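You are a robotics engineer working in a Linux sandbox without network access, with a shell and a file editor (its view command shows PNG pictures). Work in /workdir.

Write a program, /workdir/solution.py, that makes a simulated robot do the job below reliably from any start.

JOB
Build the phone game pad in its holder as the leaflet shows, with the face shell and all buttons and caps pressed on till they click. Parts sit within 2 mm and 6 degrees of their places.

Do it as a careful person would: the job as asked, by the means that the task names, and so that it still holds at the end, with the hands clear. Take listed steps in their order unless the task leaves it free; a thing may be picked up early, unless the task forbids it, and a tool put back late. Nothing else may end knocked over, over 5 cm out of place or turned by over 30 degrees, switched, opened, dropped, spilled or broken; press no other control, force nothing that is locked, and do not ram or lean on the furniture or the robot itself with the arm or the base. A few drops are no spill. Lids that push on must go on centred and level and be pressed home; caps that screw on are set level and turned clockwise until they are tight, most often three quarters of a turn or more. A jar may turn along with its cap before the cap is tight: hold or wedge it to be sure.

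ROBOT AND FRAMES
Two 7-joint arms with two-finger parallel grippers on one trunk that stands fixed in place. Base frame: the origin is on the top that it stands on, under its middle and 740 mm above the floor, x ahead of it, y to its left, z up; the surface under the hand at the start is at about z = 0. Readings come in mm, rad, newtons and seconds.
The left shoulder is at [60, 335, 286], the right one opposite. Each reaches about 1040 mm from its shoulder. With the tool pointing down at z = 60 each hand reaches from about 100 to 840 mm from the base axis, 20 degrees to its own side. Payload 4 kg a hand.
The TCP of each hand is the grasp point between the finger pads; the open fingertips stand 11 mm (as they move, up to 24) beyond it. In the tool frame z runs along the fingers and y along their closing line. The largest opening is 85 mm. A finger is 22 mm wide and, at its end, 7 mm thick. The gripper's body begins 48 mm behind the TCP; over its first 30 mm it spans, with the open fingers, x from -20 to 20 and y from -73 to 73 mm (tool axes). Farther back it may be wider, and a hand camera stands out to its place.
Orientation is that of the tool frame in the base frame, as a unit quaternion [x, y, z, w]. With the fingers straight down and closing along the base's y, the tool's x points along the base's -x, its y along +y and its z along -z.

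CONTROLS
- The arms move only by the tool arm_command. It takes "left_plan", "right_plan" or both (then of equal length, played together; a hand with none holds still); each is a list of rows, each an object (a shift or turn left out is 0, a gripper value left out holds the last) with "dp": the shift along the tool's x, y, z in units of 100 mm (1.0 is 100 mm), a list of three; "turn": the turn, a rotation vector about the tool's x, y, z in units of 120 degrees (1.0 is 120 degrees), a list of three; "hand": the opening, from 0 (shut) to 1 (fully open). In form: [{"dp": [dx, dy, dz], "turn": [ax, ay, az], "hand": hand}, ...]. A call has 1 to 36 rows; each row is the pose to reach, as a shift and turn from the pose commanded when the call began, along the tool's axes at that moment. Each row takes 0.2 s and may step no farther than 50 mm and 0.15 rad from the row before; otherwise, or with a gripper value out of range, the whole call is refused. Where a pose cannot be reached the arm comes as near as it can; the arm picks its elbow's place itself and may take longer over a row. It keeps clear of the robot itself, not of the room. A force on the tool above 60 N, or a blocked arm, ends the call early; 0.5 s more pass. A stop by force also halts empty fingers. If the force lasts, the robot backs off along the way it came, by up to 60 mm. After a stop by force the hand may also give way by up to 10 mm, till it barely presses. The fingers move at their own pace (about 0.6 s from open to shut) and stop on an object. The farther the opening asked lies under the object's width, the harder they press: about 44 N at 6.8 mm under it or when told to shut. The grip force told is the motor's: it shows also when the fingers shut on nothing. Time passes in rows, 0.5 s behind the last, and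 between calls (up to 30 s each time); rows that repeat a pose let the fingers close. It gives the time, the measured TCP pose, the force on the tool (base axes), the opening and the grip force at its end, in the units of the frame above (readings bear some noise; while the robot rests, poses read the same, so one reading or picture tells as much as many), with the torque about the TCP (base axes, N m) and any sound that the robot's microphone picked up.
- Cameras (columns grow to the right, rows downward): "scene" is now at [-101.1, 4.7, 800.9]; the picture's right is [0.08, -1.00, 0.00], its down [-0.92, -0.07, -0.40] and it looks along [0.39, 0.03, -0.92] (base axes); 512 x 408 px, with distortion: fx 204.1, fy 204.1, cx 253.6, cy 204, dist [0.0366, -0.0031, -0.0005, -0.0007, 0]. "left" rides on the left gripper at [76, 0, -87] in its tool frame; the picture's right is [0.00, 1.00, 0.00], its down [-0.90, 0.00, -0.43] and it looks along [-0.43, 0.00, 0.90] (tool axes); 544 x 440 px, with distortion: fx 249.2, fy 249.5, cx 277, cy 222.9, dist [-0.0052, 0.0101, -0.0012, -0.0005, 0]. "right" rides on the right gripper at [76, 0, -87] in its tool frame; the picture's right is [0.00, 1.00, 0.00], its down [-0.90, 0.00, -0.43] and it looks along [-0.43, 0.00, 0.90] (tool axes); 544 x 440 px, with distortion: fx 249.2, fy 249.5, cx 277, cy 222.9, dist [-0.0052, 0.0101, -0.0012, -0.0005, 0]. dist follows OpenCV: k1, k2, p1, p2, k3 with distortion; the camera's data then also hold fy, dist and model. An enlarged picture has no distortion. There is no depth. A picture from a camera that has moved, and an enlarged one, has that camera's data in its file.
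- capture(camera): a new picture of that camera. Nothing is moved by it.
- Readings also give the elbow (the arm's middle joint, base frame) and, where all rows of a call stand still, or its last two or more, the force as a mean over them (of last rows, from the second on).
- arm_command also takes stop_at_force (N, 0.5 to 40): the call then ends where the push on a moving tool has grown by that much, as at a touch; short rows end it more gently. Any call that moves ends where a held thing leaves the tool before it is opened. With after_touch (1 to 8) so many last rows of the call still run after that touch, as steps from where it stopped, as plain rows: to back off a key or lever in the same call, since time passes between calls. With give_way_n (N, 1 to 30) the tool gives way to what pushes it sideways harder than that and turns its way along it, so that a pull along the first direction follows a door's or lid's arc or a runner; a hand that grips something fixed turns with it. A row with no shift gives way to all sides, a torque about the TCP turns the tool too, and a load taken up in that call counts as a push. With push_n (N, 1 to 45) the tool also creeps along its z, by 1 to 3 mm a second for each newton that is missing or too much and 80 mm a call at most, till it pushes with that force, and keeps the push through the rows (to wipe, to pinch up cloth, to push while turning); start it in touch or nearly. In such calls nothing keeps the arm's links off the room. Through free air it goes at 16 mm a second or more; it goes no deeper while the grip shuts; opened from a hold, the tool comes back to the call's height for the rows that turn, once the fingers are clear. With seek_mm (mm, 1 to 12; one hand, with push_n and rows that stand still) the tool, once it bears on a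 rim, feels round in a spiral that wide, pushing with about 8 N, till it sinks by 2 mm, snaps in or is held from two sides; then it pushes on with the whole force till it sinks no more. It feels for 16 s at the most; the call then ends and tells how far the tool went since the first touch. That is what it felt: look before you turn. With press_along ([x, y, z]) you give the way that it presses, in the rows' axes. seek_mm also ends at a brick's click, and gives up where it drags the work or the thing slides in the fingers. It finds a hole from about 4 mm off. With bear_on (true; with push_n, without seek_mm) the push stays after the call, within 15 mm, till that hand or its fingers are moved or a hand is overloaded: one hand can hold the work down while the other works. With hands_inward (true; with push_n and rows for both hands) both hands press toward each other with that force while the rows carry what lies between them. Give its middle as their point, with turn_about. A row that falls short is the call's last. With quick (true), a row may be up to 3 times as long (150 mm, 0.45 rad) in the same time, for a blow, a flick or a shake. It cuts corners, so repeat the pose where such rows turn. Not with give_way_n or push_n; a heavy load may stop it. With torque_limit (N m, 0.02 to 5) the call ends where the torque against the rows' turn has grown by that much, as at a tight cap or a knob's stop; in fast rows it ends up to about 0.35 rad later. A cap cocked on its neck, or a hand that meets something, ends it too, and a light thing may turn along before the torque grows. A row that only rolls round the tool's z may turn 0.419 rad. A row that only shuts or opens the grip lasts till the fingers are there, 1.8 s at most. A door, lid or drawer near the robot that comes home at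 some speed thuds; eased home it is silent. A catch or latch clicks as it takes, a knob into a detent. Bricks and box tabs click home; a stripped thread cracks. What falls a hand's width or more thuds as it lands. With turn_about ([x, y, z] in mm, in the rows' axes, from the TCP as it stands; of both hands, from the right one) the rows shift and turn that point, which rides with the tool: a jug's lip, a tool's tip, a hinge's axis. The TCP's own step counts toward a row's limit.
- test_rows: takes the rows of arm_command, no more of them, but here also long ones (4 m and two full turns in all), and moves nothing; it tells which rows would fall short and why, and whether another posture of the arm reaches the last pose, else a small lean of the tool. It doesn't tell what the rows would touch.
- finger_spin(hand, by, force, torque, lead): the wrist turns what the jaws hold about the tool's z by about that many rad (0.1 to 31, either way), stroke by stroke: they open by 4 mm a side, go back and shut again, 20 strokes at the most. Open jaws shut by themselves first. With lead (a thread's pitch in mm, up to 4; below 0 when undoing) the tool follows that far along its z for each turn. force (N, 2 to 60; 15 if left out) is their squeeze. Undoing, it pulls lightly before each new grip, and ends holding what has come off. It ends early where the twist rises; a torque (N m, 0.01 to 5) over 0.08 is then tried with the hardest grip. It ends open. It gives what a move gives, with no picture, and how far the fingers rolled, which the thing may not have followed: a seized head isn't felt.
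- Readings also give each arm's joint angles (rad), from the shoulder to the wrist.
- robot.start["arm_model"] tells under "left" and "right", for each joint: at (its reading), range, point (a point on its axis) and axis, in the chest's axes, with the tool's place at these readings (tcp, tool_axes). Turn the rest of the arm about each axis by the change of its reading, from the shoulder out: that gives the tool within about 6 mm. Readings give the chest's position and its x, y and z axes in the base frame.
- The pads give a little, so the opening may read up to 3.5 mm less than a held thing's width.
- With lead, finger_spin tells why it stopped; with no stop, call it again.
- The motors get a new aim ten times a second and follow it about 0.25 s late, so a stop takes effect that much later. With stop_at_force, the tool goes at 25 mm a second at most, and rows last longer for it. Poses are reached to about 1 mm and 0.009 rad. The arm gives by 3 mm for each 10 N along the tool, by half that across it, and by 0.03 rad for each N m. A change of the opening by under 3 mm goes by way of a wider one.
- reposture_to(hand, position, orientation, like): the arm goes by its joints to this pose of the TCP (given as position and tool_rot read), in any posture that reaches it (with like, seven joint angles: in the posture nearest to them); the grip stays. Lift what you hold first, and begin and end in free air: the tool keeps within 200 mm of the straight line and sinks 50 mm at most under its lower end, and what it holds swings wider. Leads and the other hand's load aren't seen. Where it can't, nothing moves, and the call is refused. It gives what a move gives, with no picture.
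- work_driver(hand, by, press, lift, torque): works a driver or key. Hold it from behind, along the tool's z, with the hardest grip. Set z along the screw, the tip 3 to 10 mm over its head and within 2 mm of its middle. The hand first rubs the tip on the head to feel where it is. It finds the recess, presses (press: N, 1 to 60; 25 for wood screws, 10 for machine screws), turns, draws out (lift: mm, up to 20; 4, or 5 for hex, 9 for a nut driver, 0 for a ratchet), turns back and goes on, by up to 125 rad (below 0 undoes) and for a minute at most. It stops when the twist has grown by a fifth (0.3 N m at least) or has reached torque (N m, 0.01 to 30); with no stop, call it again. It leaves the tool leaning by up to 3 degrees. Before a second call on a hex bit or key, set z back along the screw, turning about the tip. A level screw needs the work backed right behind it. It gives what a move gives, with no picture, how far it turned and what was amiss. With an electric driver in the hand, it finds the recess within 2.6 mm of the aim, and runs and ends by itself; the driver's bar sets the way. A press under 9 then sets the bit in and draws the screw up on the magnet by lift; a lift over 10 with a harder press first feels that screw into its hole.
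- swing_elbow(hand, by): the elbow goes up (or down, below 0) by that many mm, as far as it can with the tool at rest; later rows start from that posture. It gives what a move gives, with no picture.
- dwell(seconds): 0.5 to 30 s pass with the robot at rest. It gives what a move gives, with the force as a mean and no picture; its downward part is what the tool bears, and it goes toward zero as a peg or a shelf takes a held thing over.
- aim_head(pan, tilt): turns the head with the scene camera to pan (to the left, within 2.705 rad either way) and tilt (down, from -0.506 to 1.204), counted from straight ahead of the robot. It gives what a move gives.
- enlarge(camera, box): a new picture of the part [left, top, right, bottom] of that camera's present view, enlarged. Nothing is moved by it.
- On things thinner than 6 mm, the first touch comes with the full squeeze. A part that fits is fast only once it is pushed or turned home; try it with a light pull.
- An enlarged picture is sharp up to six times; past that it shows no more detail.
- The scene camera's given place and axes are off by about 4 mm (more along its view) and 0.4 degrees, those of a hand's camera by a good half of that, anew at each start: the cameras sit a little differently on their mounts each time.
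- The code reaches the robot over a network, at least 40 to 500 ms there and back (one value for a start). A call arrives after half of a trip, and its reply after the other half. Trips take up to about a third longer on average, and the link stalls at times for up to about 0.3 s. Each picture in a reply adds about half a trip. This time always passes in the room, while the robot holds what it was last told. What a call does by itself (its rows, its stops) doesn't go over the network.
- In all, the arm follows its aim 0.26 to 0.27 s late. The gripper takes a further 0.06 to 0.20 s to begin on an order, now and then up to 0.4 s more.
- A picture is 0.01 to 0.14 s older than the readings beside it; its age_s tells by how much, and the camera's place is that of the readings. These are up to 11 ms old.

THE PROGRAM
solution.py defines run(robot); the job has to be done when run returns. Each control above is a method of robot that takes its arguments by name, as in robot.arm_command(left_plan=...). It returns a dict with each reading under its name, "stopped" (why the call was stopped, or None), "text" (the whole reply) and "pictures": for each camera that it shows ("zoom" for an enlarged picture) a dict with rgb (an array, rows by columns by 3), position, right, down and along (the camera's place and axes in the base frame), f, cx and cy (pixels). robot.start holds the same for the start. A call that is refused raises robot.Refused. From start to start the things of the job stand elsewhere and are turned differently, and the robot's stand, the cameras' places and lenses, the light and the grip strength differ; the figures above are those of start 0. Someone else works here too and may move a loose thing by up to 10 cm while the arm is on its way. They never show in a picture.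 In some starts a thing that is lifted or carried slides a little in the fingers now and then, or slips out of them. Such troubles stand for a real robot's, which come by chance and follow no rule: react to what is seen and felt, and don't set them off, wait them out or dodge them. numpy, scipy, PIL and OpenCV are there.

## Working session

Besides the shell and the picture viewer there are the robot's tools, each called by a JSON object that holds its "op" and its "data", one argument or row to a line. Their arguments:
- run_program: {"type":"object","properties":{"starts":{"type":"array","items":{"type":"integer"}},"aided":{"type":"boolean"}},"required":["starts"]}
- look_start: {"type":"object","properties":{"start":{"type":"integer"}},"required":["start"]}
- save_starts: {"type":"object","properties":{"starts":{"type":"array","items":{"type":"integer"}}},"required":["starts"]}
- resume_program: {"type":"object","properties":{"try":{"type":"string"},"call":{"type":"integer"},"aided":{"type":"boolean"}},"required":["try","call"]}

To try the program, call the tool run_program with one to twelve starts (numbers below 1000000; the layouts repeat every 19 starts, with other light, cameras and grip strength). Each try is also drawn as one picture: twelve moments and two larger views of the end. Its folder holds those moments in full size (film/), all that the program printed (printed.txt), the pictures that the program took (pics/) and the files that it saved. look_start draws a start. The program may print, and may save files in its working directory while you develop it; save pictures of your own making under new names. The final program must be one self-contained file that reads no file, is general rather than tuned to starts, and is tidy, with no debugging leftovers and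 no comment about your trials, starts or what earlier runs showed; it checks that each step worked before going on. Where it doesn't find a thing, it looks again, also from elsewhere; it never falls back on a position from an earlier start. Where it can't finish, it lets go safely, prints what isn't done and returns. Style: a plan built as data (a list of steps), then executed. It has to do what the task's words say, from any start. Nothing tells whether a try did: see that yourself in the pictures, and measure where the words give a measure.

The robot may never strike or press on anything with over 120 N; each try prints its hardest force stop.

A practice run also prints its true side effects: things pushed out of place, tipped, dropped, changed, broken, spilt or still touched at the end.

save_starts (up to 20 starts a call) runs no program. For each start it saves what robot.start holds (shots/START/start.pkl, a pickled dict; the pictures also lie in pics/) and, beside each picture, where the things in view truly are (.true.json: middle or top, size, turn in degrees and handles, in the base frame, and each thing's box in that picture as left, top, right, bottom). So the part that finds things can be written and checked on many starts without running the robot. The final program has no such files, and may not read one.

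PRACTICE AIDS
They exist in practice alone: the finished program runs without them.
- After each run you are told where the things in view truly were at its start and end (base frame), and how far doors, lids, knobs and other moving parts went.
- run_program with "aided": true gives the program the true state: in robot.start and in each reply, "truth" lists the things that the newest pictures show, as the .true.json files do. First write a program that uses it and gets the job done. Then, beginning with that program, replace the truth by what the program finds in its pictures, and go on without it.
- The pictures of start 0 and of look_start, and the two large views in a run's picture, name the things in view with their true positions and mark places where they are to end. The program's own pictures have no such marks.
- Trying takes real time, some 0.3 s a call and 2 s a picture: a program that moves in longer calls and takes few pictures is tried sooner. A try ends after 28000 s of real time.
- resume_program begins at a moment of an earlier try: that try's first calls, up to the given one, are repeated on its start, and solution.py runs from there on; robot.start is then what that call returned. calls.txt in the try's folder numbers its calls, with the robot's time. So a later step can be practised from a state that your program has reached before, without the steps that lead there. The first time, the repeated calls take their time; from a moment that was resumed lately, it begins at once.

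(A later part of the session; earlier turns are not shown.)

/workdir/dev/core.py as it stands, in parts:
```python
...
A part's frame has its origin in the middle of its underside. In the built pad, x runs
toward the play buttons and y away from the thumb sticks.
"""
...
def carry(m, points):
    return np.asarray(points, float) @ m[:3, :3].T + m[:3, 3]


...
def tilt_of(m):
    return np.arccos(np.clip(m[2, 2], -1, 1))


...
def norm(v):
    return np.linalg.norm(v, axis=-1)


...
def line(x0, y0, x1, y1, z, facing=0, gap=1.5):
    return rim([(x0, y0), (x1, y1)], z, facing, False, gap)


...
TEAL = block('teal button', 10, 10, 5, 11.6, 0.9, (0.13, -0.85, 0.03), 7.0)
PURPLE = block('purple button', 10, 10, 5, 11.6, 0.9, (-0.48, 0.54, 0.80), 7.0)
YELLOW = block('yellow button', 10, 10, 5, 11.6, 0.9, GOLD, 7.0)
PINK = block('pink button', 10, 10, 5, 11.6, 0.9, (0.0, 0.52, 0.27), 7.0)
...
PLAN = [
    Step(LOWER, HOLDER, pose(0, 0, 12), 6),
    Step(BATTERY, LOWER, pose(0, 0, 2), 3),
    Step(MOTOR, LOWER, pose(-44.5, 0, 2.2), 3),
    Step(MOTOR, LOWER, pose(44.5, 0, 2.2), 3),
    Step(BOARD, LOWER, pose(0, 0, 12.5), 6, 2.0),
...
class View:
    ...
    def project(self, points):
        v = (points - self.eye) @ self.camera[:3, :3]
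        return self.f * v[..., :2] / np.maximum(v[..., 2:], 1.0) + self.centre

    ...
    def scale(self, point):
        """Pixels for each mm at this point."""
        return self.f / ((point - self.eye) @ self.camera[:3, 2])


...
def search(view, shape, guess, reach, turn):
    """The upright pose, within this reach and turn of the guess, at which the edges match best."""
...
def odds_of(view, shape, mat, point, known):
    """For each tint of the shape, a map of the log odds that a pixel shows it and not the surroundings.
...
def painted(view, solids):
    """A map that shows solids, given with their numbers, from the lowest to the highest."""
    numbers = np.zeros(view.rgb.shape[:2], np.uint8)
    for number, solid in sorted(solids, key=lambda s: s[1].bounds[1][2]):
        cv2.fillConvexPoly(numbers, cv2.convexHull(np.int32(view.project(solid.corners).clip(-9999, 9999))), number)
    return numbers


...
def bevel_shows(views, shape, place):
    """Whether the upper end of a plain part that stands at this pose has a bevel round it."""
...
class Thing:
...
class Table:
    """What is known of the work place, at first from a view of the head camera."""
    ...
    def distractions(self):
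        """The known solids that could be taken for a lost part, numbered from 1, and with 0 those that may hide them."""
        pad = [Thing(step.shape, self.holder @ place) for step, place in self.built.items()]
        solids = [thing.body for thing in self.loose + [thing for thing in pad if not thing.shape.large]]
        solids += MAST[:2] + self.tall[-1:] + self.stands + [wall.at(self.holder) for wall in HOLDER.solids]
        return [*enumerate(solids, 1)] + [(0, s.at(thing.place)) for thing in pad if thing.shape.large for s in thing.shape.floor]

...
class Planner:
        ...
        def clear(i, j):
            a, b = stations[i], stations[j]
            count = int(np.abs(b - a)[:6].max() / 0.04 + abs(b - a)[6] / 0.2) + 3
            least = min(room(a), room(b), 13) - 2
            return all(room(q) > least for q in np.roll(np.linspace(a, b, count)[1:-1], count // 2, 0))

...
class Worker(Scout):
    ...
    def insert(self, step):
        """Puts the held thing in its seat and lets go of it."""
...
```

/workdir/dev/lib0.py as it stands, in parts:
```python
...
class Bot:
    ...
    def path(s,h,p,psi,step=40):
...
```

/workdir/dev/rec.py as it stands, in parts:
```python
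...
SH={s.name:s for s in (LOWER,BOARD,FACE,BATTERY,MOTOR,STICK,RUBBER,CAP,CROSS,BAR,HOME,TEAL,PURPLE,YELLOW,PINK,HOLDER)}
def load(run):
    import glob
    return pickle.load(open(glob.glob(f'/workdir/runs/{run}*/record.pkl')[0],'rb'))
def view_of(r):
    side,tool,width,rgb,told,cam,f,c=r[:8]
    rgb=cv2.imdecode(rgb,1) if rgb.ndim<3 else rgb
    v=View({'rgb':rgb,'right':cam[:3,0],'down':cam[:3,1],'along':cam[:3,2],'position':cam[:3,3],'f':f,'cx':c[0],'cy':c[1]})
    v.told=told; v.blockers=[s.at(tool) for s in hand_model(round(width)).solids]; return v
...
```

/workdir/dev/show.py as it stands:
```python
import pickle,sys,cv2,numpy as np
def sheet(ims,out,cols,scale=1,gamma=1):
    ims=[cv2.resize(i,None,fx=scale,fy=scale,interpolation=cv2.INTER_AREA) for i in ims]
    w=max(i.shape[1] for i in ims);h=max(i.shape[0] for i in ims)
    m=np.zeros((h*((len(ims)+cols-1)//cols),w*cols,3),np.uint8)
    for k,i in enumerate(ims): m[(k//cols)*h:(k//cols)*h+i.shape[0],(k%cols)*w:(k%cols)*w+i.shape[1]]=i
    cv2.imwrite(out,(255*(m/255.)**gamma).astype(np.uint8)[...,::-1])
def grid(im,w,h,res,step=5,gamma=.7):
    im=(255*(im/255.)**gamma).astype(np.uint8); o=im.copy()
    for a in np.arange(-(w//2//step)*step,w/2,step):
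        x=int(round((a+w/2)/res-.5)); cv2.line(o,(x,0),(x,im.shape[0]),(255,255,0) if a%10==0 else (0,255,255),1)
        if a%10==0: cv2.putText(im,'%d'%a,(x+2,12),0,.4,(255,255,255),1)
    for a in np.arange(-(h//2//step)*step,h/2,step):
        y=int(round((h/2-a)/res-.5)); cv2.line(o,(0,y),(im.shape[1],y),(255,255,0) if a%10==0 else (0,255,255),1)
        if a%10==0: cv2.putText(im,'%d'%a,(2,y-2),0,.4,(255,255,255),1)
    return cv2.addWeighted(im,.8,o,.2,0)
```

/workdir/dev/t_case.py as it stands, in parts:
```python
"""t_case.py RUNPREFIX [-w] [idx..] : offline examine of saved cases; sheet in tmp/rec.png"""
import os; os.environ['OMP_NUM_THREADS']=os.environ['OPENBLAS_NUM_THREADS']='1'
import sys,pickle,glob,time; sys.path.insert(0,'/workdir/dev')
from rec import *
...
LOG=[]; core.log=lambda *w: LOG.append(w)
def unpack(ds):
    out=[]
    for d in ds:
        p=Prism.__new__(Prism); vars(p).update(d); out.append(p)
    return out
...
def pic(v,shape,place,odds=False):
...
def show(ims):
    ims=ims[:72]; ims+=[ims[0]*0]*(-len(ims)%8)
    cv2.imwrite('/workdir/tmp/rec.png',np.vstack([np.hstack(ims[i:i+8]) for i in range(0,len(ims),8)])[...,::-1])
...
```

```bash
cd /workdir && sec(){ awk "/^--- $2 /,/^--- $3 /" runs/022_start$1/printed.txt | grep -v 'gather\|attitude\|recognise' | cut -c1-170 | head -${4:-60}; }; echo 201; sec 201 6 7 75; echo 206; sec 206 14 15 60
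```

```text
201
--- 6 contact rubber 623.4 call 320
  grip left [433.95 374.77  28.41] -104.13 opening 43 hold [-2.6   9.71 22.27 -0.79  0.61  1.7 ]
  inspect 48 contact rubber [438.25 393.99   0.  ] 150.87 moved 9.64 share 0.72
  grip left [435.8  384.24  28.41] -104.13 opening 43 hold [-2.6   9.71 22.27 -0.79  0.61  1.7 ]
  inspect 49 contact rubber [438.47 393.33   0.  ] 150.87 moved 0.69 share 0.71
  at grip False [-0.28  0.55 -0.12 -0.2   0.15  0.2 ] [ 0.2  0.2 -0.3]
  shut 27.30 2.5 [-0.09  0.48 -0.34 -0.1   0.04  0.25]
TROUBLE the fingers did not get the contact rubber
  survey: missing []
  candidate 50 3 contact rubber 30.50 [436.2  384.68   5.56] tilt 0.30 rating 0.80
     truth [436.0, 385.0, 6.0] tilt 0
  grip left [431.64 375.73  28.41] -116.99 opening 43 hold [-7.11  7.11 22.27 -1.01  0.42  2.17]
  inspect 53 contact rubber [440.22 393.27   0.  ] 108.01 moved 9.48 share 0.58
  grip left [440.75 383.23  28.41] -86.99 opening 43 hold [-9.71  2.6  22.27 -1.23  0.16  2.63]
  inspect 54 contact rubber [435.02 393.4    0.  ] 108.01 moved 5.20 share 0.73
  at grip False [ 0.29  0.77 -0.18  0.03  0.21 -0.05] [-0.6 -0.1 -0.3]
  shut 28.10 4.6 [-0.06  0.56 -0.22  0.11 -0.22 -0.09]
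TROUBLE the fingers did not get the contact rubber
  survey: missing []
  candidate 55 3 contact rubber 30.50 [435.34 384.61   5.24] tilt 0.15 rating 0.77
     truth [435.0, 385.0, 6.0] tilt 0
  grip left [430.78 375.65  28.41] -117.00 opening 43 hold [ 7.11  7.11 22.27 -0.34  0.83  0.73]
  inspect 58 contact rubber [439.47 393.13   0.  ] -162.00 moved 9.47 share 0.51
  candidate 60 3 contact rubber 125 [435.66 384.42   5.32] tilt 179.40 rating 0.79
     truth [435.0, 385.0, 6.0] tilt 0
  candidate 63 3 contact rubber 30.50 [435.44 384.62   5.13] tilt 0.11 rating 0.78
     truth [435.0, 385.0, 6.0] tilt 0
  grip left [438.01 374.9   28.41] -75.21 opening 43 hold [-2.6  -9.71 22.27  0.79  0.61 -1.7 ]
  inspect 66 contact rubber [432.51 393.37   0.  ] 29.79 moved 9.23 share 0.77
  grip left [435.07 383.65  28.41] -75.21 opening 43 hold [-2.6  -9.71 22.27  0.79  0.61 -1.7 ]
  inspect 67 contact rubber [432.66 392.94   0.  ] 29.79 moved 0.46 share 0.79
  at grip False [-0.31 -0.27  0.7   0.   -0.11  0.17] [ 0.5 -0.6 -0.1]
  >> stopped stopped in row 1 (left hand): the held thing left the tool; the commanded pose is now the measured one
TROUBLE the part slipped out of the fingers
  survey: missing []
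  candidate 68 3 contact rubber 30.50 [436.41 382.22   5.41] tilt 0.06 rating 0.73
     truth [436.0, 382.0, 6.0] tilt 0
  grip left [434.99 392.17  28.41] 98.13 opening 43 hold [ 9.71  2.6  22.27 -0.11  0.87  0.24]
  inspect 71 contact rubber [436.88 372.87   0.  ] 83.13 moved 9.36 share 0.55
  grip left [435.46 382.83  28.41] 98.13 opening 43 hold [ 9.71  2.6  22.27 -0.11  0.87  0.24]
  inspect 72 contact rubber [437.02 374.11   0.  ] 83.13 moved 1.24 share 0.60
  at grip False [-0.28 -0.16 -0.58  0.24  0.12 -0.12] [-0.4  0.1  0.8]
  shut 26.60 1.8 [-0.32 -0.03 -0.85 -0.2   0.01  0.26]
TROUBLE the fingers did not get the contact rubber
  survey: missing []
  candidate 73 3 contact rubber 30.50 [436.72 384.14   5.11] tilt 0.26 rating 0.82
     truth [436.0, 384.0, 6.0] tilt 0
  grip left [432.02 375.26  28.41] -117.88 opening 43 hold [ 2.6  -9.71 22.27  0.57  0.74 -1.22]
  inspect 76 contact rubber [440.83 392.87   0.  ] -42.88 moved 9.65 share 0.58
  grip right [438.59 383.07  28.41] -102.88 opening 43 hold [ 5.03 -8.71 22.27  0.46  0.79 -0.98]
  inspect 77 contact rubber [437.58 393.13   0.  ] -42.88 moved 3.26 share 0.66
  at grip False [-0.03 -0.09  0.36  0.11 -0.03  0.06] [-0.3  0.3 -0.8]
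  shut 26.90 1.1 [-0.51  0.07  0.31  0.08 -0.   -0.02]
TROUBLE the fingers did not get the contact rubber
  survey: missing []
  candidate 78 3 contact rubber 30.50 [435.93 383.56   5.24] tilt 0.17 rating 0.70
     truth [436.0, 384.0, 6.0] tilt 0
  grip left [432.18 374.23  28.41] -111.87 opening 43 hold [-2.6  -9.71 22.27  0.79  0.61 -1.7 ]
  inspect 81 contact rubber [439.11 393.08   0.  ] -6.87 moved 10.03 share 0.55
  candidate 83 3 contact rubber 125 [436.2  383.56   5.5 ] tilt 179.56 rating 0.82
     truth [436.0, 384.0, 6.0] tilt 0
  candidate 86 3 contact rubber 30.50 [436.06 383.74   4.93] tilt 0.14 rating 0.85
     truth [436.0, 384.0, 6.0] tilt 0
  grip left [431.44 371.53  28.41] -110.73 opening 43 hold [ 3.38 12.61 22.27 -0.57  0.74  1.22]
  inspect 89 contact rubber [439.33 392.7    0.  ] 174.27 moved 9.54 share 0.64
  grip left [437.71 402.62  28.41] 99.27 opening 43 hold [ 2.6  -9.71 22.27  0.57  0.74 -1.22]
  inspect 90 contact rubber [433.51 404.53  11.  ] 174.27 moved 13.19 share 0.59
  grip left [434.48 398.61  35.16] 99.27 opening 43 hold [ 5.8  -1.55 24.16  0.    0.    2.88]
  inspect 91 contact rubber [443.21 403.97   0.  ] 174.27 moved 9.72 share 0.36
  candidate 93 3 contact rubber 125 [436.19 383.48   5.29] tilt 179.61 rating 0.72
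  candidate 93 3 contact rubber 125 [335.68 489.85   0.3 ] tilt 92.15 rating 0.27
     truth [436.0, 384.0, 6.0] tilt 0
  candidate 96 3 contact rubber 30.50 [436.02 383.53   5.21] tilt 0.18 rating 0.85
     truth [436.0, 384.0, 6.0] tilt 0
  grip left [432.06 374.29  28.41] -113.23 opening 43 hold [ 7.11  7.11 22.27 -0.34  0.83  0.73]
206
--- 14 teal button 1352.8 call 671
  grip left [  13.86 -101.88   30.8 ] -105.00 opening 20 hold [ 0.    0.   30.8   0.    0.    0.79]
  inspect 89 teal button [  14.33 -100.48    0.  ] 0.00 moved 1.48 share 0.97
  at grip False [-0.13 -0.55  0.7   0.    0.   -0.05] [ 1.3  0.3 -0.3]
  shut 10.30 11.7 [-0.01  0.66  1.1   0.    0.   -0.05]
=== DROP 14 teal button lift* 1378.7
TROUBLE dropped on purpose
  SLIP at [  15.4 -100.7   59.2] 1380.00
  bevel 0.64
  candidate 90 3 teal button 125 [  12.46 -105.11    5.8 ] tilt 180.00 rating 0.95
     truth [262.0, 142.0, 38.0] tilt 0
  bevel 0.50
  candidate 93 3 teal button 19.00 [  12.42 -105.14    5.8 ] tilt 180.00 rating 0.88
     truth [262.0, 142.0, 38.0] tilt 0
  stray grip right [  -0.24 -110.49   24.77] width 10 20 lean 28.65 
  at grip True [ 0.57  0.36 -2.39  0.21  0.21  0.01] [-0.3  0.1 -0.3]
  shut 9.90 16.0 [ 0.56  0.4  -2.61  0.24  0.11  0.  ]
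  refused [0.21 0.29 0.01 2.36 0.   0.5  0.44] [ 0.16  0.99 -0.    2.27  1.21 -1.31  0.11]
  set down [366.51  29.91   4.72] tilt 78.35 lean 73.00 fall 0.30
  on mat [0.35 0.23 9.08] [-0.2  0.4 -0.1]
  bevel 0.67
  candidate 96 3 teal button 19.00 [363.6   16.97   5.8 ] tilt 180.00 rating 0.90
     truth [262.0, 142.0, 38.0] tilt 0
  stray grip left [367.28  15.42  28.9 ] width 10 20 lean 0.00 
  at grip False [ 0.02  0.01  0.8  -0.22  0.05 -0.09] [-0.3 -0.5 -0.7]
  shut 9.80 14.7 [ 0.02  0.01  0.8  -0.22  0.05 -0.09]
  set down [413.71  24.75   8.17] tilt 107.00 lean 73.00 fall 0.28
  on mat [-0.08 -0.57  8.98] [ 0.4 -0.2 -0.4]
  candidate 99 3 teal button 19.00 [420.62  37.32   5.  ] tilt 88.55 rating 0.95
     truth [262.0, 142.0, 38.0] tilt 0
  stray grip left [423.76  44.59  24.68] width 10 20 lean 5.73 
  at grip False [-0.14  0.74 -0.31 -0.01 -0.31 -0.05] [1.4 0.2 0.8]
  shut 9.60 12.7 [-0.16  0.2  -0.41 -0.01 -0.31 -0.05]
  set down [415.16  36.43   0.7 ] tilt 9.82 lean 73.00 fall 0.00
  on mat [-0.8  -0.16  8.23] [-0.3 -0.6  0.2]
  candidate 102 3 teal button 19.00 [408.7   47.52   5.09] tilt 90.38 rating 0.94
     truth [262.0, 142.0, 38.0] tilt 0
  stray grip left [405.78  53.49  25.04] width 10 20 lean 18.91 
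  at grip False [-0.19  0.16 -1.38 -0.13 -0.01  0.01] [-0.8  0.6  4. ]
  shut 9.40 14.4 [-0.14 -0.25 -1.5  -0.01 -0.07  0.15]
  set down [415.5  35.5   0. ] tilt 0.00 lean 71.47 fall 4.31
  on mat [-0.51 -0.06  6.74] [-1.1 -0.5 -0.1]
  bevel 0.44
  candidate 105 3 teal button 19.00 [415.51  35.15   5.8 ] tilt 180.00 rating 0.95
     truth [262.0, 142.0, 38.0] tilt 0
  stray grip left [419.41  34.27  28.9 ] width 10 20 lean 0.00 
  at grip False [ 0.25  0.23 -0.1  -0.01 -0.11  0.01] [0.1 0.9 0.9]
  shut 9.60 11.8 [ 0.25  0.23 -0.1  -0.01 -0.11  0.01]
  set down [413.71  24.75   8.17] tilt 107.00 lean 73.00 fall 0.00
  on mat [-0.22 -0.12  8.78] [-0.6  0.5  0.9]
  bevel 0.45
  candidate 108 3 teal button 19.00 [406.82  37.81   5.8 ] tilt 180.00 rating 0.92
     truth [262.0, 142.0, 38.0] tilt 0
  stray grip left [410.82  37.89  28.9 ] width 10 20 lean 0.00 
  at grip False [-0.02 -0.01 -0.6   0.12 -0.11 -0.  ] [-0.6  0.2  0.3]
  shut 9.60 12.2 [-0.02  0.09 -0.7   0.12 -0.11 -0.  ]
  set down [413.71  24.75   8.17] tilt 107.00 lean 73.00 fall 0.00
  on mat [-0.21 -0.84  9.56] [ 0.   0.4 -0.4]
  candidate 111 3 teal button 19.00 [412.63  38.23  23.34] tilt 62.04 rating 0.00
     truth [262.0, 142.0, 38.0] tilt 0
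```

```bash
cd /workdir && cat > tmp/a1.py <<'EOF'
import re,glob
rows=[]
for f in sorted(glob.glob('runs/022_*/printed.txt')):
    L=[l.rstrip() for l in open(f)]; w=0; name=''
    for i,l in enumerate(L):
        if l.startswith('---'): name=' '.join(l.split()[2:-3])
        if l.startswith('  shut'): w=l.split()[1]
        if l.startswith('  set down'):
            m=re.search(r'\[(.*?)\] tilt (\S+) lean (\S+) fall (\S+)',l)
            nx=next((x for x in L[i+1:i+4] if x.startswith('  on mat')),None)
            if not nx or float(m[3])<20: continue
            z=re.findall(r'\[(.*?)\]',nx); 
            t=next((x for x in L[i+1:i+14] if x.startswith('  candidate')),'')
            t=re.search(r'tilt (\S+)',t)
            rows.append((float(m[3]),f[14:17],name[:10],w,'tilt',round(float(m[2])),'fall',m[4],'z',z[0].split()[2],'F',z[1].split()[2],'->',t and round(float(t[1]))))
for r in sorted(rows): print(*r)
EOF
python3 tmp/a1.py
```

```text
25.0 206 stick modu 16.10 tilt 0 fall 0.00 z 0.1 F 0.8 -> None
26.31 211 stick modu 16.00 tilt 0 fall 0.00 z 1.56 F 0. -> 1
35.0 203 battery 28.00 tilt 0 fall 0.00 z 0.3 F 0.1 -> None
35.0 205 home butto 8.10 tilt 0 fall 0.00 z 0.1 F -0.1 -> None
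35.0 206 rumble mot 12.10 tilt 0 fall 0.00 z -0. F 0.5 -> None
38.15 205 purple but 10.20 tilt 0 fall 0.43 z 1.96 F 1.4 -> 0
42.99 206 contact ru 31.90 tilt 0 fall 0.00 z 1.68 F 1.3 -> 0
49.32 201 purple but 9.50 tilt 0 fall 0.40 z 2.18 F -0.1 -> 0
50.0 201 contact ru 30.60 tilt 0 fall 0.00 z -2.9 F 1. -> None
50.17 206 teal butto 9.80 tilt 0 fall 0.63 z 1.92 F -0.5 -> 0
50.59 205 direction  24.80 tilt 0 fall 0.00 z 0.29 F 0.6 -> 1
51.62 208 yellow but 9.30 tilt 0 fall 1.33 z 2.08 F 0.2 -> 90
52.66 207 pink butto 9.40 tilt 0 fall 1.69 z 1.97 F 1. -> 0
52.8 211 shoulder b 22.10 tilt 0 fall 2.66 z 1.69 F 0.1 -> 0
58.14 200 direction  21.60 tilt 0 fall 0.00 z -0.12 F 0.9 -> 1
58.18 202 direction  21.80 tilt 0 fall 0.00 z 0.26 F 1.2 -> 1
58.49 209 direction  21.70 tilt 0 fall 0.00 z -0.47 F -0.1 -> 1
62.11 206 thumb cap 17.10 tilt 0 fall 0.00 z -0.53 F 0.9 -> 0
63.6 211 thumb cap 18.10 tilt 0 fall 0.00 z 0.83 F 1.1 -> 3
70.21 202 teal butto 10.00 tilt 0 fall 3.95 z 4.67 F 0.9 -> 0
70.26 211 pink butto 9.80 tilt 0 fall 3.35 z 3.98 F -0.2 -> 0
70.66 208 yellow but 9.60 tilt 0 fall 3.43 z 5.4 F -0.4 -> 0
71.31 211 shoulder b 21.70 tilt 0 fall 4.64 z 5.99 F 0.9 -> 93
71.33 206 teal butto 10.20 tilt 0 fall 3.99 z 6.8 F -0.4 -> 90
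71.33 206 teal butto 10.20 tilt 0 fall 5.10 z 5.99 F -0.5 -> 90
71.47 206 teal butto 9.40 tilt 0 fall 4.31 z 6.74 F -0.1 -> 180
71.5 206 teal butto 10.10 tilt 0 fall 4.17 z 6.34 F -0.1 -> 90
71.66 202 home butto 14.10 tilt 0 fall 4.40 z 6.59 F 0.6 -> 0
71.93 200 stick modu 15.90 tilt 0 fall 0.00 z 6.74 F 2. -> 2
72.25 204 stick modu 15.80 tilt 0 fall 0.00 z 7.48 F 0.1 -> 2
73.0 200 shoulder b 6.30 tilt 51 fall 0.00 z 4.15 F 0.1 -> 0
73.0 201 purple but 10.10 tilt 10 fall 0.00 z 8.26 F -0.3 -> 89
73.0 202 home butto 14.00 tilt 6 fall 0.31 z 8.48 F 1.5 -> 89
73.0 202 home butto 14.00 tilt 10 fall 0.00 z 8.16 F 2. -> 91
73.0 204 shoulder b 21.80 tilt 8 fall 2.35 z 9.58 F 0.8 -> 0
73.0 204 shoulder b 22.20 tilt 12 fall 0.00 z 8.09 F 0.9 -> 92
73.0 204 stick modu 15.90 tilt 56 fall 0.19 z 9.28 F 0.1 -> 91
73.0 204 yellow but 9.70 tilt 34 fall 0.00 z 6.52 F 0.7 -> 0
73.0 205 direction  25.00 tilt 108 fall 0.00 z 7.98 F 1.3 -> 51
73.0 206 teal butto 9.60 tilt 5 fall 1.82 z 8.98 F -1.1 -> 90
73.0 206 teal butto 9.60 tilt 10 fall 0.00 z 8.23 F 0.2 -> 90
73.0 206 teal butto 9.60 tilt 107 fall 0.00 z 8.78 F 0.9 -> 180
73.0 206 teal butto 9.60 tilt 107 fall 0.00 z 9.56 F -0.4 -> 62
73.0 206 teal butto 9.80 tilt 107 fall 0.28 z 8.98 F -0.4 -> 89
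73.0 206 teal butto 9.90 tilt 17 fall 4.16 z 9.48 F -1.1 -> 90
73.0 206 teal butto 9.90 tilt 78 fall 0.30 z 9.08 F -0.1 -> 180
73.0 208 shoulder b 22.00 tilt 17 fall 3.64 z 9.18 F 0.1 -> 0
73.0 209 purple but 9.30 tilt 18 fall 0.00 z 2.2 F 0.2 -> 0
```

```bash
cd /workdir && sec(){ awk "/^--- $2 /,/^--- $3 /" runs/022_start$1/printed.txt | grep -v 'gather\|attitude\|recognise' | cut -c1-170 | head -${4:-60}; }; echo 203; sec 203 15 16 26; sec 203 1 2 22; sec 203 3 4 60;
```

```text
203
--- 15 pink button 1286.1 call 659
  grip right [ 428.77 -344.29   30.8 ] 0.00 opening 20 hold [ 2.6  -1.5  30.8   0.    0.    2.62]
  inspect 96 pink button [ 430.57 -344.26    0.  ] 0.00 moved 1.20 share 0.88
  at grip False [-0.67  0.04  0.3  -0.    0.11  0.  ] [0.  0.1 0. ]
  shut 9.60 18.1 [-0.77  0.04  0.3  -0.    0.11  0.  ]
=== DROP 15 pink button seat 1309.6
TROUBLE dropped on purpose
  SLIP at [272.2  -5.1  90.4] 1310.80
  bevel 0.70
  candidate 97 3 pink button 125 [ 222.88 -120.76    5.8 ] tilt 180.00 rating 0.96
  bevel 0.27
  candidate 100 3 pink button 19.00 [ 223.43 -120.97    5.8 ] tilt 0.00 rating 0.93
     truth [312.0, -8.0, 38.0] tilt 0
  grip right [ 221.83 -123.51   30.8 ] 57.79 opening 20 hold [ 2.6  -1.5  30.8   0.    0.    2.62]
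  inspect 103 pink button [ 223.29 -120.8     0.  ] -17.21 moved 0.22 share 0.90
  at grip False [-0.35 -0.25  0.6  -0.13 -0.46 -0.36] [ 0.8 -0.6 -0.1]
  shut 10.10 13.2 [-0.29 -0.16  0.4   0.1   0.06 -0.36]
  in hand 104 [ 0.59 -0.31  0.  ] share 0.97 width 10.10
  over seat [  0.09   0.5  -11.1    0.1    0.06   0.13]
  in seat False [-0.18 -0.15 -1.8   0.1   0.06  0.13] [-0.2 -0.1 -0.6] deep 0.40
  press 8 [0.23 0.22 0.3 ] [-0.4 -1.3  1.4]
  press 16 [0.57 0.01 0.1 ] [ 0.2 -0.5  1.7]
  placed 105 [ 0.02 -0.32  0.  ] 0.66
TAKE BACK False
  candidate 106 3 pink button 19.00 [288.33  -7.51  39.89] tilt 58.08 rating 0.71
  candidate 106 3 pink button 19.00 [288.33  -7.49  39.9 ] tilt 57.76 rating 0.70
--- 1 battery 139.2 call 77
  grip right [146.16 329.91  25.84] 3.75 opening 37.70 hold [-0.97  0.   25.84  0.    0.26  0.  ]
  inspect 15 battery [145.72 330.17   0.  ] 2.18 moved 1.43 share 0.91
  >> {'right hand out of reach, approached as far as the arm can': "row 4 (row 4: the arm would meet the robot's body; short by 4.0 mm and 0.0 rad)"}
TROUBLE the right arm falls short
  >> {'right hand out of reach, approached as far as the arm can': "row 2 (row 2: the arm would meet the robot's body; short by 8.0 mm and 0.0 rad)"}
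TROUBLE the right arm falls short
  survey: missing []
  candidate 16 3 battery 38.26 [146.65 329.91   4.78] tilt 0.27 rating 0.87
     truth [146.0, 330.0, 4.0] tilt 0
  grip left [152.42 330.13  25.  ] 2.21 opening 37.70 hold [ 5.77  0.   25.    0.    0.61  0.  ]
  inspect 19 battery [144.6  330.13   0.  ] 2.07 moved 2.07 share 0.98
  at grip False [-0.07  0.73  0.05 -0.02 -0.17  0.15] [ 1.  -0.5  0.8]
  shut 28.00 24.2 [-0.49  0.23 -0.39  0.13 -0.27  0.22]
  set down [207.5 211.5   0. ] tilt 0.00 lean 35.00 fall 0.00
  on mat [ 0.11 -0.12  0.3 ] [0.7 1.3 0.1]
  grip right [207.64 211.47  26.43] 2.24 opening 37.70 hold [ 0.    0.   26.43  0.    0.    0.  ]
  inspect 20 battery [208.97 211.23   0.  ] 2.58 moved 1.35 share 0.97
  at grip False [-0.19  0.32  0.03  0.01 -0.23 -0.16] [-0.2  0.9  0.4]
  shut 28.20 24.1 [-0.2   0.52  0.23  0.12 -0.23 -0.16]
  in hand 21 [ 0.17 -0.49  0.15] share 0.74 width 28.20
  over seat [ 1.03 -0.18 -7.6   0.16 -0.32  0.25]
--- 3 rumble motor 299.0 call 181
  grip left [620.   348.82  28.3 ] 96.92 opening 22 hold [ 0.    0.   28.3   0.    0.   -1.57]
  inspect 26 rumble motor [621.31 349.76   0.  ] -171.08 moved 1.61 share 0.78
  at grip False [ 0.42  0.16 -0.6  -0.1   0.23 -0.  ] [ 0.3 -0.1  0.4]
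  shut 11.90 17.5 [ 0.42  0.16 -0.7  -0.17  0.15 -0.  ]
=== DROP 3 rumble motor seat 328.8
TROUBLE dropped on purpose
  SLIP at [289.2 -14.5  71.4] 329.90
  candidate 27 3 rumble motor 125 [283.73  -6.8   25.08] tilt 21.83 rating 0.75
     truth [284.0, -7.0, 25.0] tilt 22
  candidate 30 3 rumble motor 27.08 [283.89  -6.85  25.73] tilt 21.97 rating 0.66
  candidate 30 3 rumble motor 27.08 [283.95  -6.6   25.84] tilt 24.74 rating 0.66
     truth [284.0, -7.0, 25.0] tilt 22
  stray grip right [290.9   -3.93  47.25] width 12 22 lean 11.03 
  at grip True [ 0.25 -0.36 -5.01 -0.05  0.09 -0.  ] [0.3 0.  0.3]
TROUBLE something is in the way of the fingers
  candidate 33 3 rumble motor 27.08 [284.04  -6.47  25.46] tilt 24.64 rating 0.67
  candidate 33 3 rumble motor 27.08 [284.03  -6.66  25.53] tilt 22.67 rating 0.66
     truth [284.0, -7.0, 25.0] tilt 22
  stray grip right [298.24  -2.65  47.22] width 12 22 lean 21.49 
  at grip True [ 0.17 -0.56 -0.86  0.07 -0.27  0.08] [ 0.3 -0.3  0.8]
  shut 5.50 0.1 [ 0.34 -0.06 -1.9  -0.13  0.08  0.01]
TROUBLE the fingers did not get the rumble motor
  candidate 36 3 rumble motor 27.08 [281.53 -17.65  27.24] tilt 18.37 rating 0.69
  candidate 36 3 rumble motor 27.08 [277.6   -0.67  20.21] tilt 159.34 rating 0.51
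     truth [282.0, -18.0, 26.0] tilt 18
  stray grip right [280.46 -17.6   51.53] width 12 22 lean 0.00 
  at grip False [-0.66 -0.57  0.13 -0.   -0.11 -0.01] [-0.4  0.   0.5]
  shut 12.40 24.5 [-0.66 -0.57  0.13 -0.   -0.11 -0.01]
  set down [ 223.5 -140.5    0. ] tilt 0.00 lean 17.42 fall 0.00
  on mat [-0.08  0.43  1.62] [ 0.2 -0.4 -0.7]
  placed 39 [ 1.13 -0.67 -3.91] 0.77
  placed 40 [ 0.04 -0.56  0.01] 0.74
  candidate 41 3 rumble motor 27.08 [ 222.2  -142.21    5.31] tilt 0.28 rating 0.69
  candidate 41 3 rumble motor 27.08 [ 222.21 -142.21    5.32] tilt 0.20 rating 0.69
     truth [222.0, -142.0, 5.0] tilt 0
  grip right [ 222.2  -142.21   28.3 ] 49.08 opening 22 hold [ 0.    0.   28.3   0.    0.   -1.57]
  inspect 44 rumble motor [ 221.94 -142.25    0.  ] 138.05 moved 0.26 share 0.90
  at grip False [-0.01  0.22  0.5  -0.25  0.01 -0.11] [ 0.8  0.3 -0.8]
  shut 11.80 15.8 [-0.01  0.22  0.4  -0.3   0.12 -0.11]
  in hand 45 [-0.01 -0.29 -0.33] share 0.91 width 11.80
  over seat [-0.05 -0.83 -7.4   0.    0.   -0.01]
  in seat False [-0.05 -0.03  0.4   0.    0.   -0.01] [-0.7 -0.9  7.2] deep 0.40
  placed 46 [ 0.38 -0.34 -0.36] 0.90
--- 4 circuit board 689.1 call 313
```

```bash
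cd /workdir && ctx(){ grep -v 'gather\|attitude\|recognise' runs/022_start$1/printed.txt | grep -m${5:-1} -B$3 -A$4 "$2" | cut -c1-200; echo; }; ctx 202 'did not get the lower' 5 8; ctx 205 'did not get the face' 5 6; ctx 205 'something is in' 4 5 2; ctx 207 'did not get the shoulder' 16 5; ctx 208 'did not get the rumble' 4 6; ctx 208 'falls short' 4 2; ctx 211 'something is in' 3 6;  ctx 201 'something is in' 5 6; ctx 204 'does not go in' 10 8; ctx 202 'was refused' 7 3
```

```text
--- 0 lower shell 83.0 call 46
  grip right [177.35 224.53  21.19] -71.05 opening 70 hold [ 0.    0.   21.19  0.    0.    0.  ]
  inspect 12 lower shell [177.75 226.16   0.  ] -72.25 moved 1.68 share 0.81
  at grip False [-0.6  -0.87 -0.41 -0.09  0.07  0.18] [-1.3  1.3 -0.1]
  shut 54.20 0.9 [-1.96 -0.57 -4.01 -0.11 -0.34  0.02]
TROUBLE the fingers did not get the lower shell
  survey: missing []
  candidate 13 3 lower shell 84.76 [151.01 190.5    5.18] tilt 0.54 rating 0.94
     truth [151.0, 190.0, 9.0] tilt 0
  grip right [151.01 190.5   21.19] 104.87 opening 70 hold [ 0.    0.   21.19  0.    0.    0.  ]
  inspect 16 lower shell [150.95 190.33   0.  ] -75.01 moved 0.18 share 0.77
  grip right [150.95 190.33  21.19] 104.99 opening 70 hold [ 0.    0.   21.19 -0.   -0.   -3.14]
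  inspect 17 lower shell [150.97 190.32   0.  ] -75.01 moved 0.02 share 0.77
  at grip False [-0.46 -0.3  -0.21  0.02 -0.16  0.04] [ 0.2 -0.2  0.8]

--- 9 face shell 667.0 call 395
  grip left [ 163.18 -209.79   23.69] -45.00 opening 70 hold [ 0.    0.   23.69  0.    0.    0.  ]
  inspect 61 face shell [ 165.28 -208.03    0.  ] -45.68 moved 2.74 share 0.97
  at grip False [ 0.13 -0.04 -0.11 -0.06  0.15 -0.04] [-0.2  0.4  0.1]
  shut 53.30 0.1 [ 0.13 -0.18 -0.01 -0.51 -0.03 -0.04]
TROUBLE the fingers did not get the face shell
  survey: missing []
  candidate 62 3 face shell 84.96 [ 120.65 -134.4     7.91] tilt 0.01 rating 0.95
     truth [120.0, -135.0, 8.0] tilt 0
  grip left [ 120.65 -134.4    23.69] -44.70 opening 70 hold [ 0.    0.   23.69  0.    0.    0.  ]
  inspect 65 face shell [ 120.55 -134.94    0.  ] -44.31 moved 0.55 share 0.93
  at grip False [ 0.29  0.36  0.19  0.11 -0.04 -0.01] [-1.2  0.3  0.1]

--- 10 home button 961.5 call 539
  grip right [ 156.4  -337.73   24.29] 64.29 opening 17.80 hold [ 8.12  0.   24.29  0.    0.73  0.  ]
  inspect 82 home button [ 155.06 -341.55    0.  ] 59.75 moved 4.12 share 0.97
  at grip True [-1.46  0.27 -0.19  0.25 -0.21  0.15] [-0.5  0.2  0.3]
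TROUBLE something is in the way of the fingers
  survey: missing []
  bevel 0.08
  candidate 83 3 home button 20.90 [ 155.63 -341.09    5.4 ] tilt 0.00 rating 0.95
     truth [155.0, -341.0, 6.0] tilt 0
  grip right [ 160.72 -344.02   25.14] -29.95 opening 23.80 hold [ 0.   -5.87 25.14  0.48  0.48 -1.52]
  inspect 86 home button [ 154.95 -341.41    0.  ] 60.96 moved 0.76 share 0.93
  at grip True [-0.1   1.31 -0.86 -0.08  0.06  0.25] [ 0.4  0.3 -0.2]
TROUBLE something is in the way of the fingers
  survey: missing []
  bevel 0.10
  candidate 87 3 home button 20.90 [ 155.47 -340.94    5.4 ] tilt 0.00 rating 0.90
     truth [155.0, -341.0, 6.0] tilt 0
  grip left [ 158.22 -335.75   25.14] 62.03 opening 17.80 hold [ 5.87  0.   25.14  0.    0.61  0.  ]

  inspect 70 shoulder bar [447.58  35.12   0.  ] 73.83 moved 0.40 share 0.95
  at grip False [ 0.55  0.18 -0.3   0.27  0.21  0.09] [0.5 0.2 0.4]
  shut 6.40 21.9 [ 0.42  0.11 -0.4   0.27  0.21  0.09]
  >> stopped stopped (left hand): the held thing left the tool; the commanded pose is now the measured one
TROUBLE the part slipped out of the fingers
  SLIP at [324.8  72.5  90.9] 1034.40
  bevel 0.27
  candidate 71 3 shoulder bar 125 [380.58  50.42   5.8 ] tilt 0.00 rating 1.07
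     truth [380.0, 50.0, 6.0] tilt 0
  bevel 0.02
  candidate 74 3 shoulder bar 25.04 [380.78  50.04   5.8 ] tilt 0.00 rating 0.99
     truth [380.0, 50.0, 6.0] tilt 0
  grip left [380.78  50.04  30.8 ] 81.64 opening 11.20 hold [ 0.    0.   30.8  -0.   -0.   -3.14]
  inspect 77 shoulder bar [380.64  49.82   0.  ] 82.47 moved 0.26 share 0.90
  at grip False [-0.2   0.19  0.6   0.24 -0.1  -0.31] [-1.   0.  -0.4]
  shut 0.00 16.8 [-0.2   0.19  0.3   0.24 -0.1  -0.31]
TROUBLE the fingers did not get the shoulder bar
  survey: missing []
  candidate 78 3 shoulder bar 25.04 [357.87  46.7    7.34] tilt 130.99 rating 0.16
     truth [427.0, -27.0, 6.0] tilt 0
  bevel 0.33
  candidate 81 3 shoulder bar 125 [426.84 -26.28   5.8 ] tilt 0.00 rating 1.05

  grip left [180.85  64.35  28.3 ] -34.61 opening 22 hold [ 0.    0.   28.3   0.    0.   -1.57]
  inspect 31 rumble motor [179.73  63.75   0.  ] 55.19 moved 1.27 share 0.91
  at grip False [ 0.09  0.36  1.6   0.26 -0.32  0.35] [-0.3 -0.6 -0.8]
  shut 4.90 0.1 [ 0.29  0.47  0.4   0.26 -0.32  0.35]
TROUBLE the fingers did not get the rumble motor
  survey: missing []
  candidate 32 3 rumble motor 27.08 [172.91  76.78  -1.17] tilt 85.08 rating -0.06
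     truth [157.0, 110.0, 5.0] tilt 0
  candidate 35 3 rumble motor 125 [157.18 110.33   4.99] tilt 1.30 rating 0.83
     truth [157.0, 110.0, 5.0] tilt 0
  candidate 38 3 rumble motor 27.08 [157.4  110.42   4.95] tilt 1.55 rating 0.75

--- 16 yellow button 1871.9 call 829
  grip left [ 130.42 -366.68   26.01] 0.00 opening 20 hold [-0.93  0.   26.01  0.    0.26  0.  ]
  inspect 119 yellow button [ 130.45 -366.85    0.  ] 0.00 moved 0.92 share 0.97
  >> {'left hand out of reach, approached as far as the arm can': "row 1 (row 1: the arm would meet the robot's body; short by 5.0 mm and 0.0 rad)"}
TROUBLE the left arm falls short
  survey: missing []
  grip right [ 136.32 -366.85   25.14] 0.00 opening 20 hold [ 5.87  0.   25.14  0.    0.61  0.  ]

  grip right [ 207.34 -108.36   23.69] 88.06 opening 70 hold [ 0.    0.   23.69 -0.   -0.   -3.14]
  inspect 60 face shell [ 207.08 -108.41    0.  ] -91.86 moved 0.27 share 0.86
  at grip True [ 0.62  0.2  -8.11  0.24 -0.08 -0.08] [ 0.5 -0.5  1.9]
TROUBLE something is in the way of the fingers
  survey: missing []
  candidate 61 3 face shell 84.96 [163.57 -80.19   8.27] tilt 0.14 rating 0.97
     truth [164.0, -81.0, 8.0] tilt 0
  grip left [163.57 -80.19  23.69] -92.04 opening 70 hold [ 0.    0.   23.69  0.    0.    0.  ]
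  inspect 64 face shell [163.71 -80.36   0.  ] -92.03 moved 0.22 share 0.95
  at grip False [-0.54  0.43  0.49  0.    0.   -0.08] [ 0.4 -0.5 -0.5]

  candidate 144 3 face shell 84.96 [384.08 -61.51   7.87] tilt 0.19 rating 0.98
     truth [384.0, -61.0, 8.0] tilt 0
  grip right [384.08 -61.51  23.69] -50.28 opening 70 hold [ 0.    0.   23.69 -0.   -0.   -3.14]
  inspect 147 face shell [383.87 -61.67   0.  ] 129.70 moved 0.27 share 0.93
  at grip True [ 0.4   0.04 -8.41  0.15  0.05  0.27] [-1.1  0.6  1.5]
TROUBLE something is in the way of the fingers
  survey: missing []
  candidate 148 3 face shell 84.96 [ 350.33 -111.93    7.52] tilt 0.10 rating 0.97
     truth [350.0, -112.0, 8.0] tilt 0
  grip right [ 350.33 -111.93   23.69] -42.91 opening 70 hold [ 0.    0.   23.69 -0.   -0.   -3.14]
  inspect 151 face shell [ 350.07 -111.97    0.  ] 137.06 moved 0.27 share 0.92
  at grip False [-0.03  0.07  0.39  0.19  0.17 -0.02] [ 0.   0.6 -0.4]

  inspect 32 battery [201.62 274.61   0.  ] -21.59 moved 0.92 share 0.98
  at grip False [-0.65  0.05 -0.17 -0.13 -0.09 -0.03] [-0.2  0.4 -0.9]
  shut 27.90 23.2 [-0.65  0.05 -0.17 -0.13 -0.09 -0.03]
  in hand 33 [ 1.4   0.09 -0.42] share 0.89 width 27.90
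  over seat [ 0.    0.71 -7.   -0.32  0.   -0.06]
  in seat True [-0.3  -0.59 -2.6  -0.08  0.08 -0.06] [-0.2  0.1  0.4] deep -0.17
  leant [ 0.2  -0.69 -2.6   0.    0.16 -0.06] [0.3 1.6 5.2]
  >> {'the right tool went since the first touch': [-2.0, -0.5, -0.4]}
  >> stopped stopped in row 2 (right hand): it sank and bears again, or is held from two sides; the commanded pose is now the measured one
  leant [ 0.4   1.01 -2.1   1.77 -0.16 -0.22] [ 0.  -0.7  7.9]
TROUBLE the battery does not go in
  set down [447.5 -60.5   0. ] tilt 0.00 lean 0.00 fall 0.00
  on mat [-0.4   1.05  2.3 ] [-1.   0.7 -0.7]
  grip right [446.97 -59.58  26.43] -89.83 opening 37.70 hold [ 0.    0.   26.43  0.    0.    0.  ]
  inspect 34 battery [448.04 -60.66   0.  ] -89.90 moved 1.53 share 0.94
  at grip False [ 0.13  0.34  0.43  0.   -0.16  0.26] [-0.1 -0.5 -0.5]
  shut 28.10 23.6 [-0.17  0.24  0.13 -0.08  0.4   0.18]
  in hand 35 [-0.77 -0.14 -0.9 ] share 0.74 width 28.10
  over seat [-0.08 -0.19 -6.    0.08 -0.08  0.1 ]

  placed 95 [ 0.45 -0.22  0.2 ] 0.92
--- 13 purple button 1284.6 call 693
  grip left [ 178.2  -359.43   30.8 ] -120.00 opening 20 hold [ 0.   -3.   30.8   0.    0.    1.57]
  refused [ 0.87  0.52 -0.02  1.9   0.02  0.72  0.67] [ 1.4   1.17  0.    0.53 -0.    1.43  0.7 ]
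  refused [ 1.12  0.85 -0.04  1.21  0.03  1.08  0.67] [ 1.4   1.17  0.    0.53 -0.    1.43  0.7 ]
  refused [ 1.24  1.02 -0.07  0.87  0.06  1.26  0.66] [ 1.4   1.17  0.    0.53 -0.    1.43  0.7 ]
  refused [ 1.31  1.1  -0.08  0.7   0.07  1.35  0.66] [ 1.4   1.17  0.    0.53 -0.    1.43  0.7 ]
TROUBLE reposture_to was refused: it found no way there; nothing moved
  grip left [ 178.82 -364.15   30.8 ] -45.00 opening 20 hold [ 1.5  -2.6  30.8   0.    0.   -1.05]
  inspect 96 purple button [ 176.68 -363.39    0.  ] 0.00 moved 1.36 share 0.98
  at grip False [ 0.2  -0.22  0.8   0.04  0.11  0.18] [ 0.1  0.4 -0.2]
```

```bash
cd /workdir && cat > dev/cases.py <<'EOF'
"""cases from runs >= 022 (cases.pkl + record.pkl)"""
import os; os.environ['OMP_NUM_THREADS']=os.environ['OPENBLAS_NUM_THREADS']='1'
import sys,pickle,glob,time; sys.path.insert(0,'/workdir/dev')
from rec import *
import core
from t_case import unpack,pic,show,N,LOG
def cases(run):
    out=[]
    for f in sorted(glob.glob(f'/workdir/runs/{run}*/cases.pkl')):
        R=pickle.load(open(f.replace('cases','record'),'rb'))
        for k,c in enumerate(pickle.load(open(f,'rb'))):
            c['id']=f.split('/')[-2].split('start')[1]+':%d'%c['first']; c['rec']=R[c['first']:c['first']+c['n']]; c['S']=SH[c['shape']]
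            name='play button' if c['S'] in (TEAL,PURPLE,YELLOW,PINK) else c['shape']
            p=carry(c['found'][0][0],c['S'].middle) if c['found'] else c['point']
            tr=sorted([t for t in c['truth'] or [] if name in t['name']],key=lambda t:norm(t['centre']-p))
            c['true']=(np.array(tr[0]['centre']),tr[0].get('tilt')) if tr and norm(tr[0]['centre']-p)<14 else None
            out.append(c)
    return out
def table_of(c):
    T=Table.__new__(Table); T.holder=c['holder']; T.tall=unpack(c['tall']); T.built={PLAN[k]:p for k,p in c['built']}; T.loose=[Thing(SH[n],p) for n,p in c['loose']]
    T.rests={SH[n]:unpack(v) for n,v in c['rests'].items()}; T.checked=set(T.built); T.traces={}; T.mistaken=[]
    return T
def views_of(c,odds=True):
    vs=[view_of(r) for r in c['rec']]
    for v,r in zip(vs,c['rec']):
        if odds: v.odds=odds_of(v,c['S'],c['mat'][r[0]],np.array(c['point'],float),painted(v,table_of(c).distractions()+[*enumerate(v.blockers[:6],200)]))
    return vs
EOF
cat > tmp/a2.py <<'EOF'
import sys; sys.path.insert(0,'/workdir/dev')
from cases import *
C=[c for c in cases('022') if c['S'].plain and abs(c['found'][0][0][2,2])>.99]
ims=[]
for c in C:
    P=c['found'][0][0]; S=c['S']; up=P if P[2,2]>0 else P@S.overturn
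    vs=views_of(c,False); LOG.clear(); bevel_shows(vs,S,up)
    b=LOG[-1][1]
    print(c['id'],c['shape'][:6],'R%d'%c['reach'],'%.2f'%b,c['true'] and c['true'][1],'%.1f'%vs[0].scale(P[:3,3]),end=' | ')
    if c['reach']<100 and (b>0.2 or c['id'][:3]=='203'):
        for v in vs[:2]:
            im=pic(v,S,up,False)
            im=(255*(v.rgb/255.)**0.75).astype(np.uint8); m=v.project(carry(up,S.middle)); r=int(v.scale(up[:3,3])*(S.size*1.05))
            im=cv2.resize(cv2.getRectSubPix(im,(2*r,2*r),tuple(map(float,m))),(N,N),interpolation=cv2.INTER_AREA)
            cv2.putText(im,'%s %.2f %s'%(c['id'],b,c['true'] and c['true'][1]),(2,12),0,.42,(255,255,255),1); ims.append(im)
show(ims)
EOF
python3 tmp/a2.py
```

```text
200:88 should R25 0.11 0 6.8 | 200:104 yellow R125 0.51 None 1.8 | 200:107 yellow R19 0.18 None 4.4 | 200:111 yellow R125 0.47 None 2.1 | 200:114 yellow R19 0.12 None 6.7 | 200:121 yellow R110 0.67 None 2.1 | 200:124 yellow R19 0.13 None 8.6 | 201:176 purple R19 0.31 0 8.4 | 202:84 home b R20 0.04 0 7.9 | 202:106 teal b R19 0.32 None 8.6 | 203:78 should R125 0.36 0 1.7 | 203:81 should R25 0.04 0 4.3 | 203:97 pink b R125 0.72 None 2.0 | 203:100 pink b R19 0.26 None 8.3 | 204:117 should R25 0.05 0 6.8 | 204:139 yellow R19 0.18 None 8.1 | 205:83 home b R20 0.11 0 4.4 | 205:87 home b R20 0.12 0 4.4 | 205:107 purple R19 0.18 0 8.3 | 206:70 home b R125 0.49 0 1.6 | 206:73 home b R20 0.06 0 7.8 | 206:90 teal b R125 0.66 None 1.8 | 206:93 teal b R19 0.50 None 6.0 | 206:96 teal b R19 0.69 None 8.9 | 206:105 teal b R19 0.45 None 8.6 | 206:108 teal b R19 0.45 None 8.7 | 206:135 teal b R19 0.38 None 8.1 | 207:63 should R125 0.27 0 1.7 | 207:66 should R25 0.03 0 6.9 | 207:71 should R125 0.29 0 1.6 | 207:74 should R25 0.03 0 6.8 | 207:81 should R125 0.33 0 1.7 | 207:84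 should R25 0.03 0 6.8 | 207:107 pink b R19 0.13 None 8.1 | 208:104 should R25 0.04 0 6.8 | 208:130 yellow R19 0.12 0 8.4 | 209:98 purple R19 0.16 0 8.3 | 211:80 should R25 0.04 0 6.8 | 211:103 pink b R19 0.12 0 8.4 | 
```

View /workdir/tmp/rec.png

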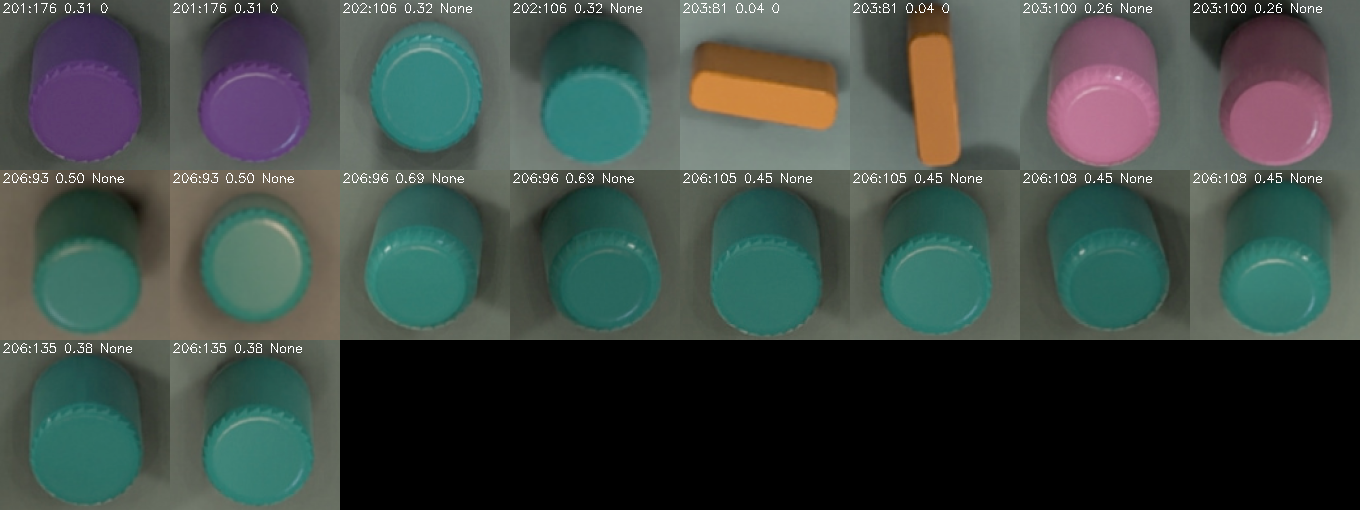

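```bash
cd /workdir && cat > tmp/a2.py <<'EOF'
import sys; sys.path.insert(0,'/workdir/dev')
from cases import *
C=[c for c in cases('022') if c['S'] in (TEAL,PINK,PURPLE,YELLOW) and c['reach']<100 and c['found'][0][1]>.7]
ims=[]
for c in C:
    P=c['found'][0][0]; S=c['S']; vs=views_of(c,False)
    if c['id'][:3]=='203' and c['first']>106: continue
    if c['id'][:3]=='206' and c['first']>108 and c['first']<130: continue
    for v in vs[:2]:
        im=(255*(v.rgb/255.)**0.75).astype(np.uint8); m=v.project(carry(P,S.middle)); r=int(v.scale(P[:3,3])*(S.size*1.05))
        im=cv2.resize(cv2.getRectSubPix(im,(2*r,2*r),tuple(map(float,m))),(N,N),interpolation=cv2.INTER_AREA)
        a,b=np.int32((v.project(carry(P,[[0,0,S.height],[0,0,S.height+2]]))-m+r)*N/2/r); cv2.line(im,tuple(a),tuple(b),(0,0,0),1)
        cv2.putText(im,'%s %.0f %s'%(c['id'],np.degrees(tilt_of(P)),c['true'] and c['true'][1]),(2,12),0,.42,(255,255,255),1); ims.append(im)
show(ims)
EOF
python3 tmp/a2.py
```

```text
(no output)
```

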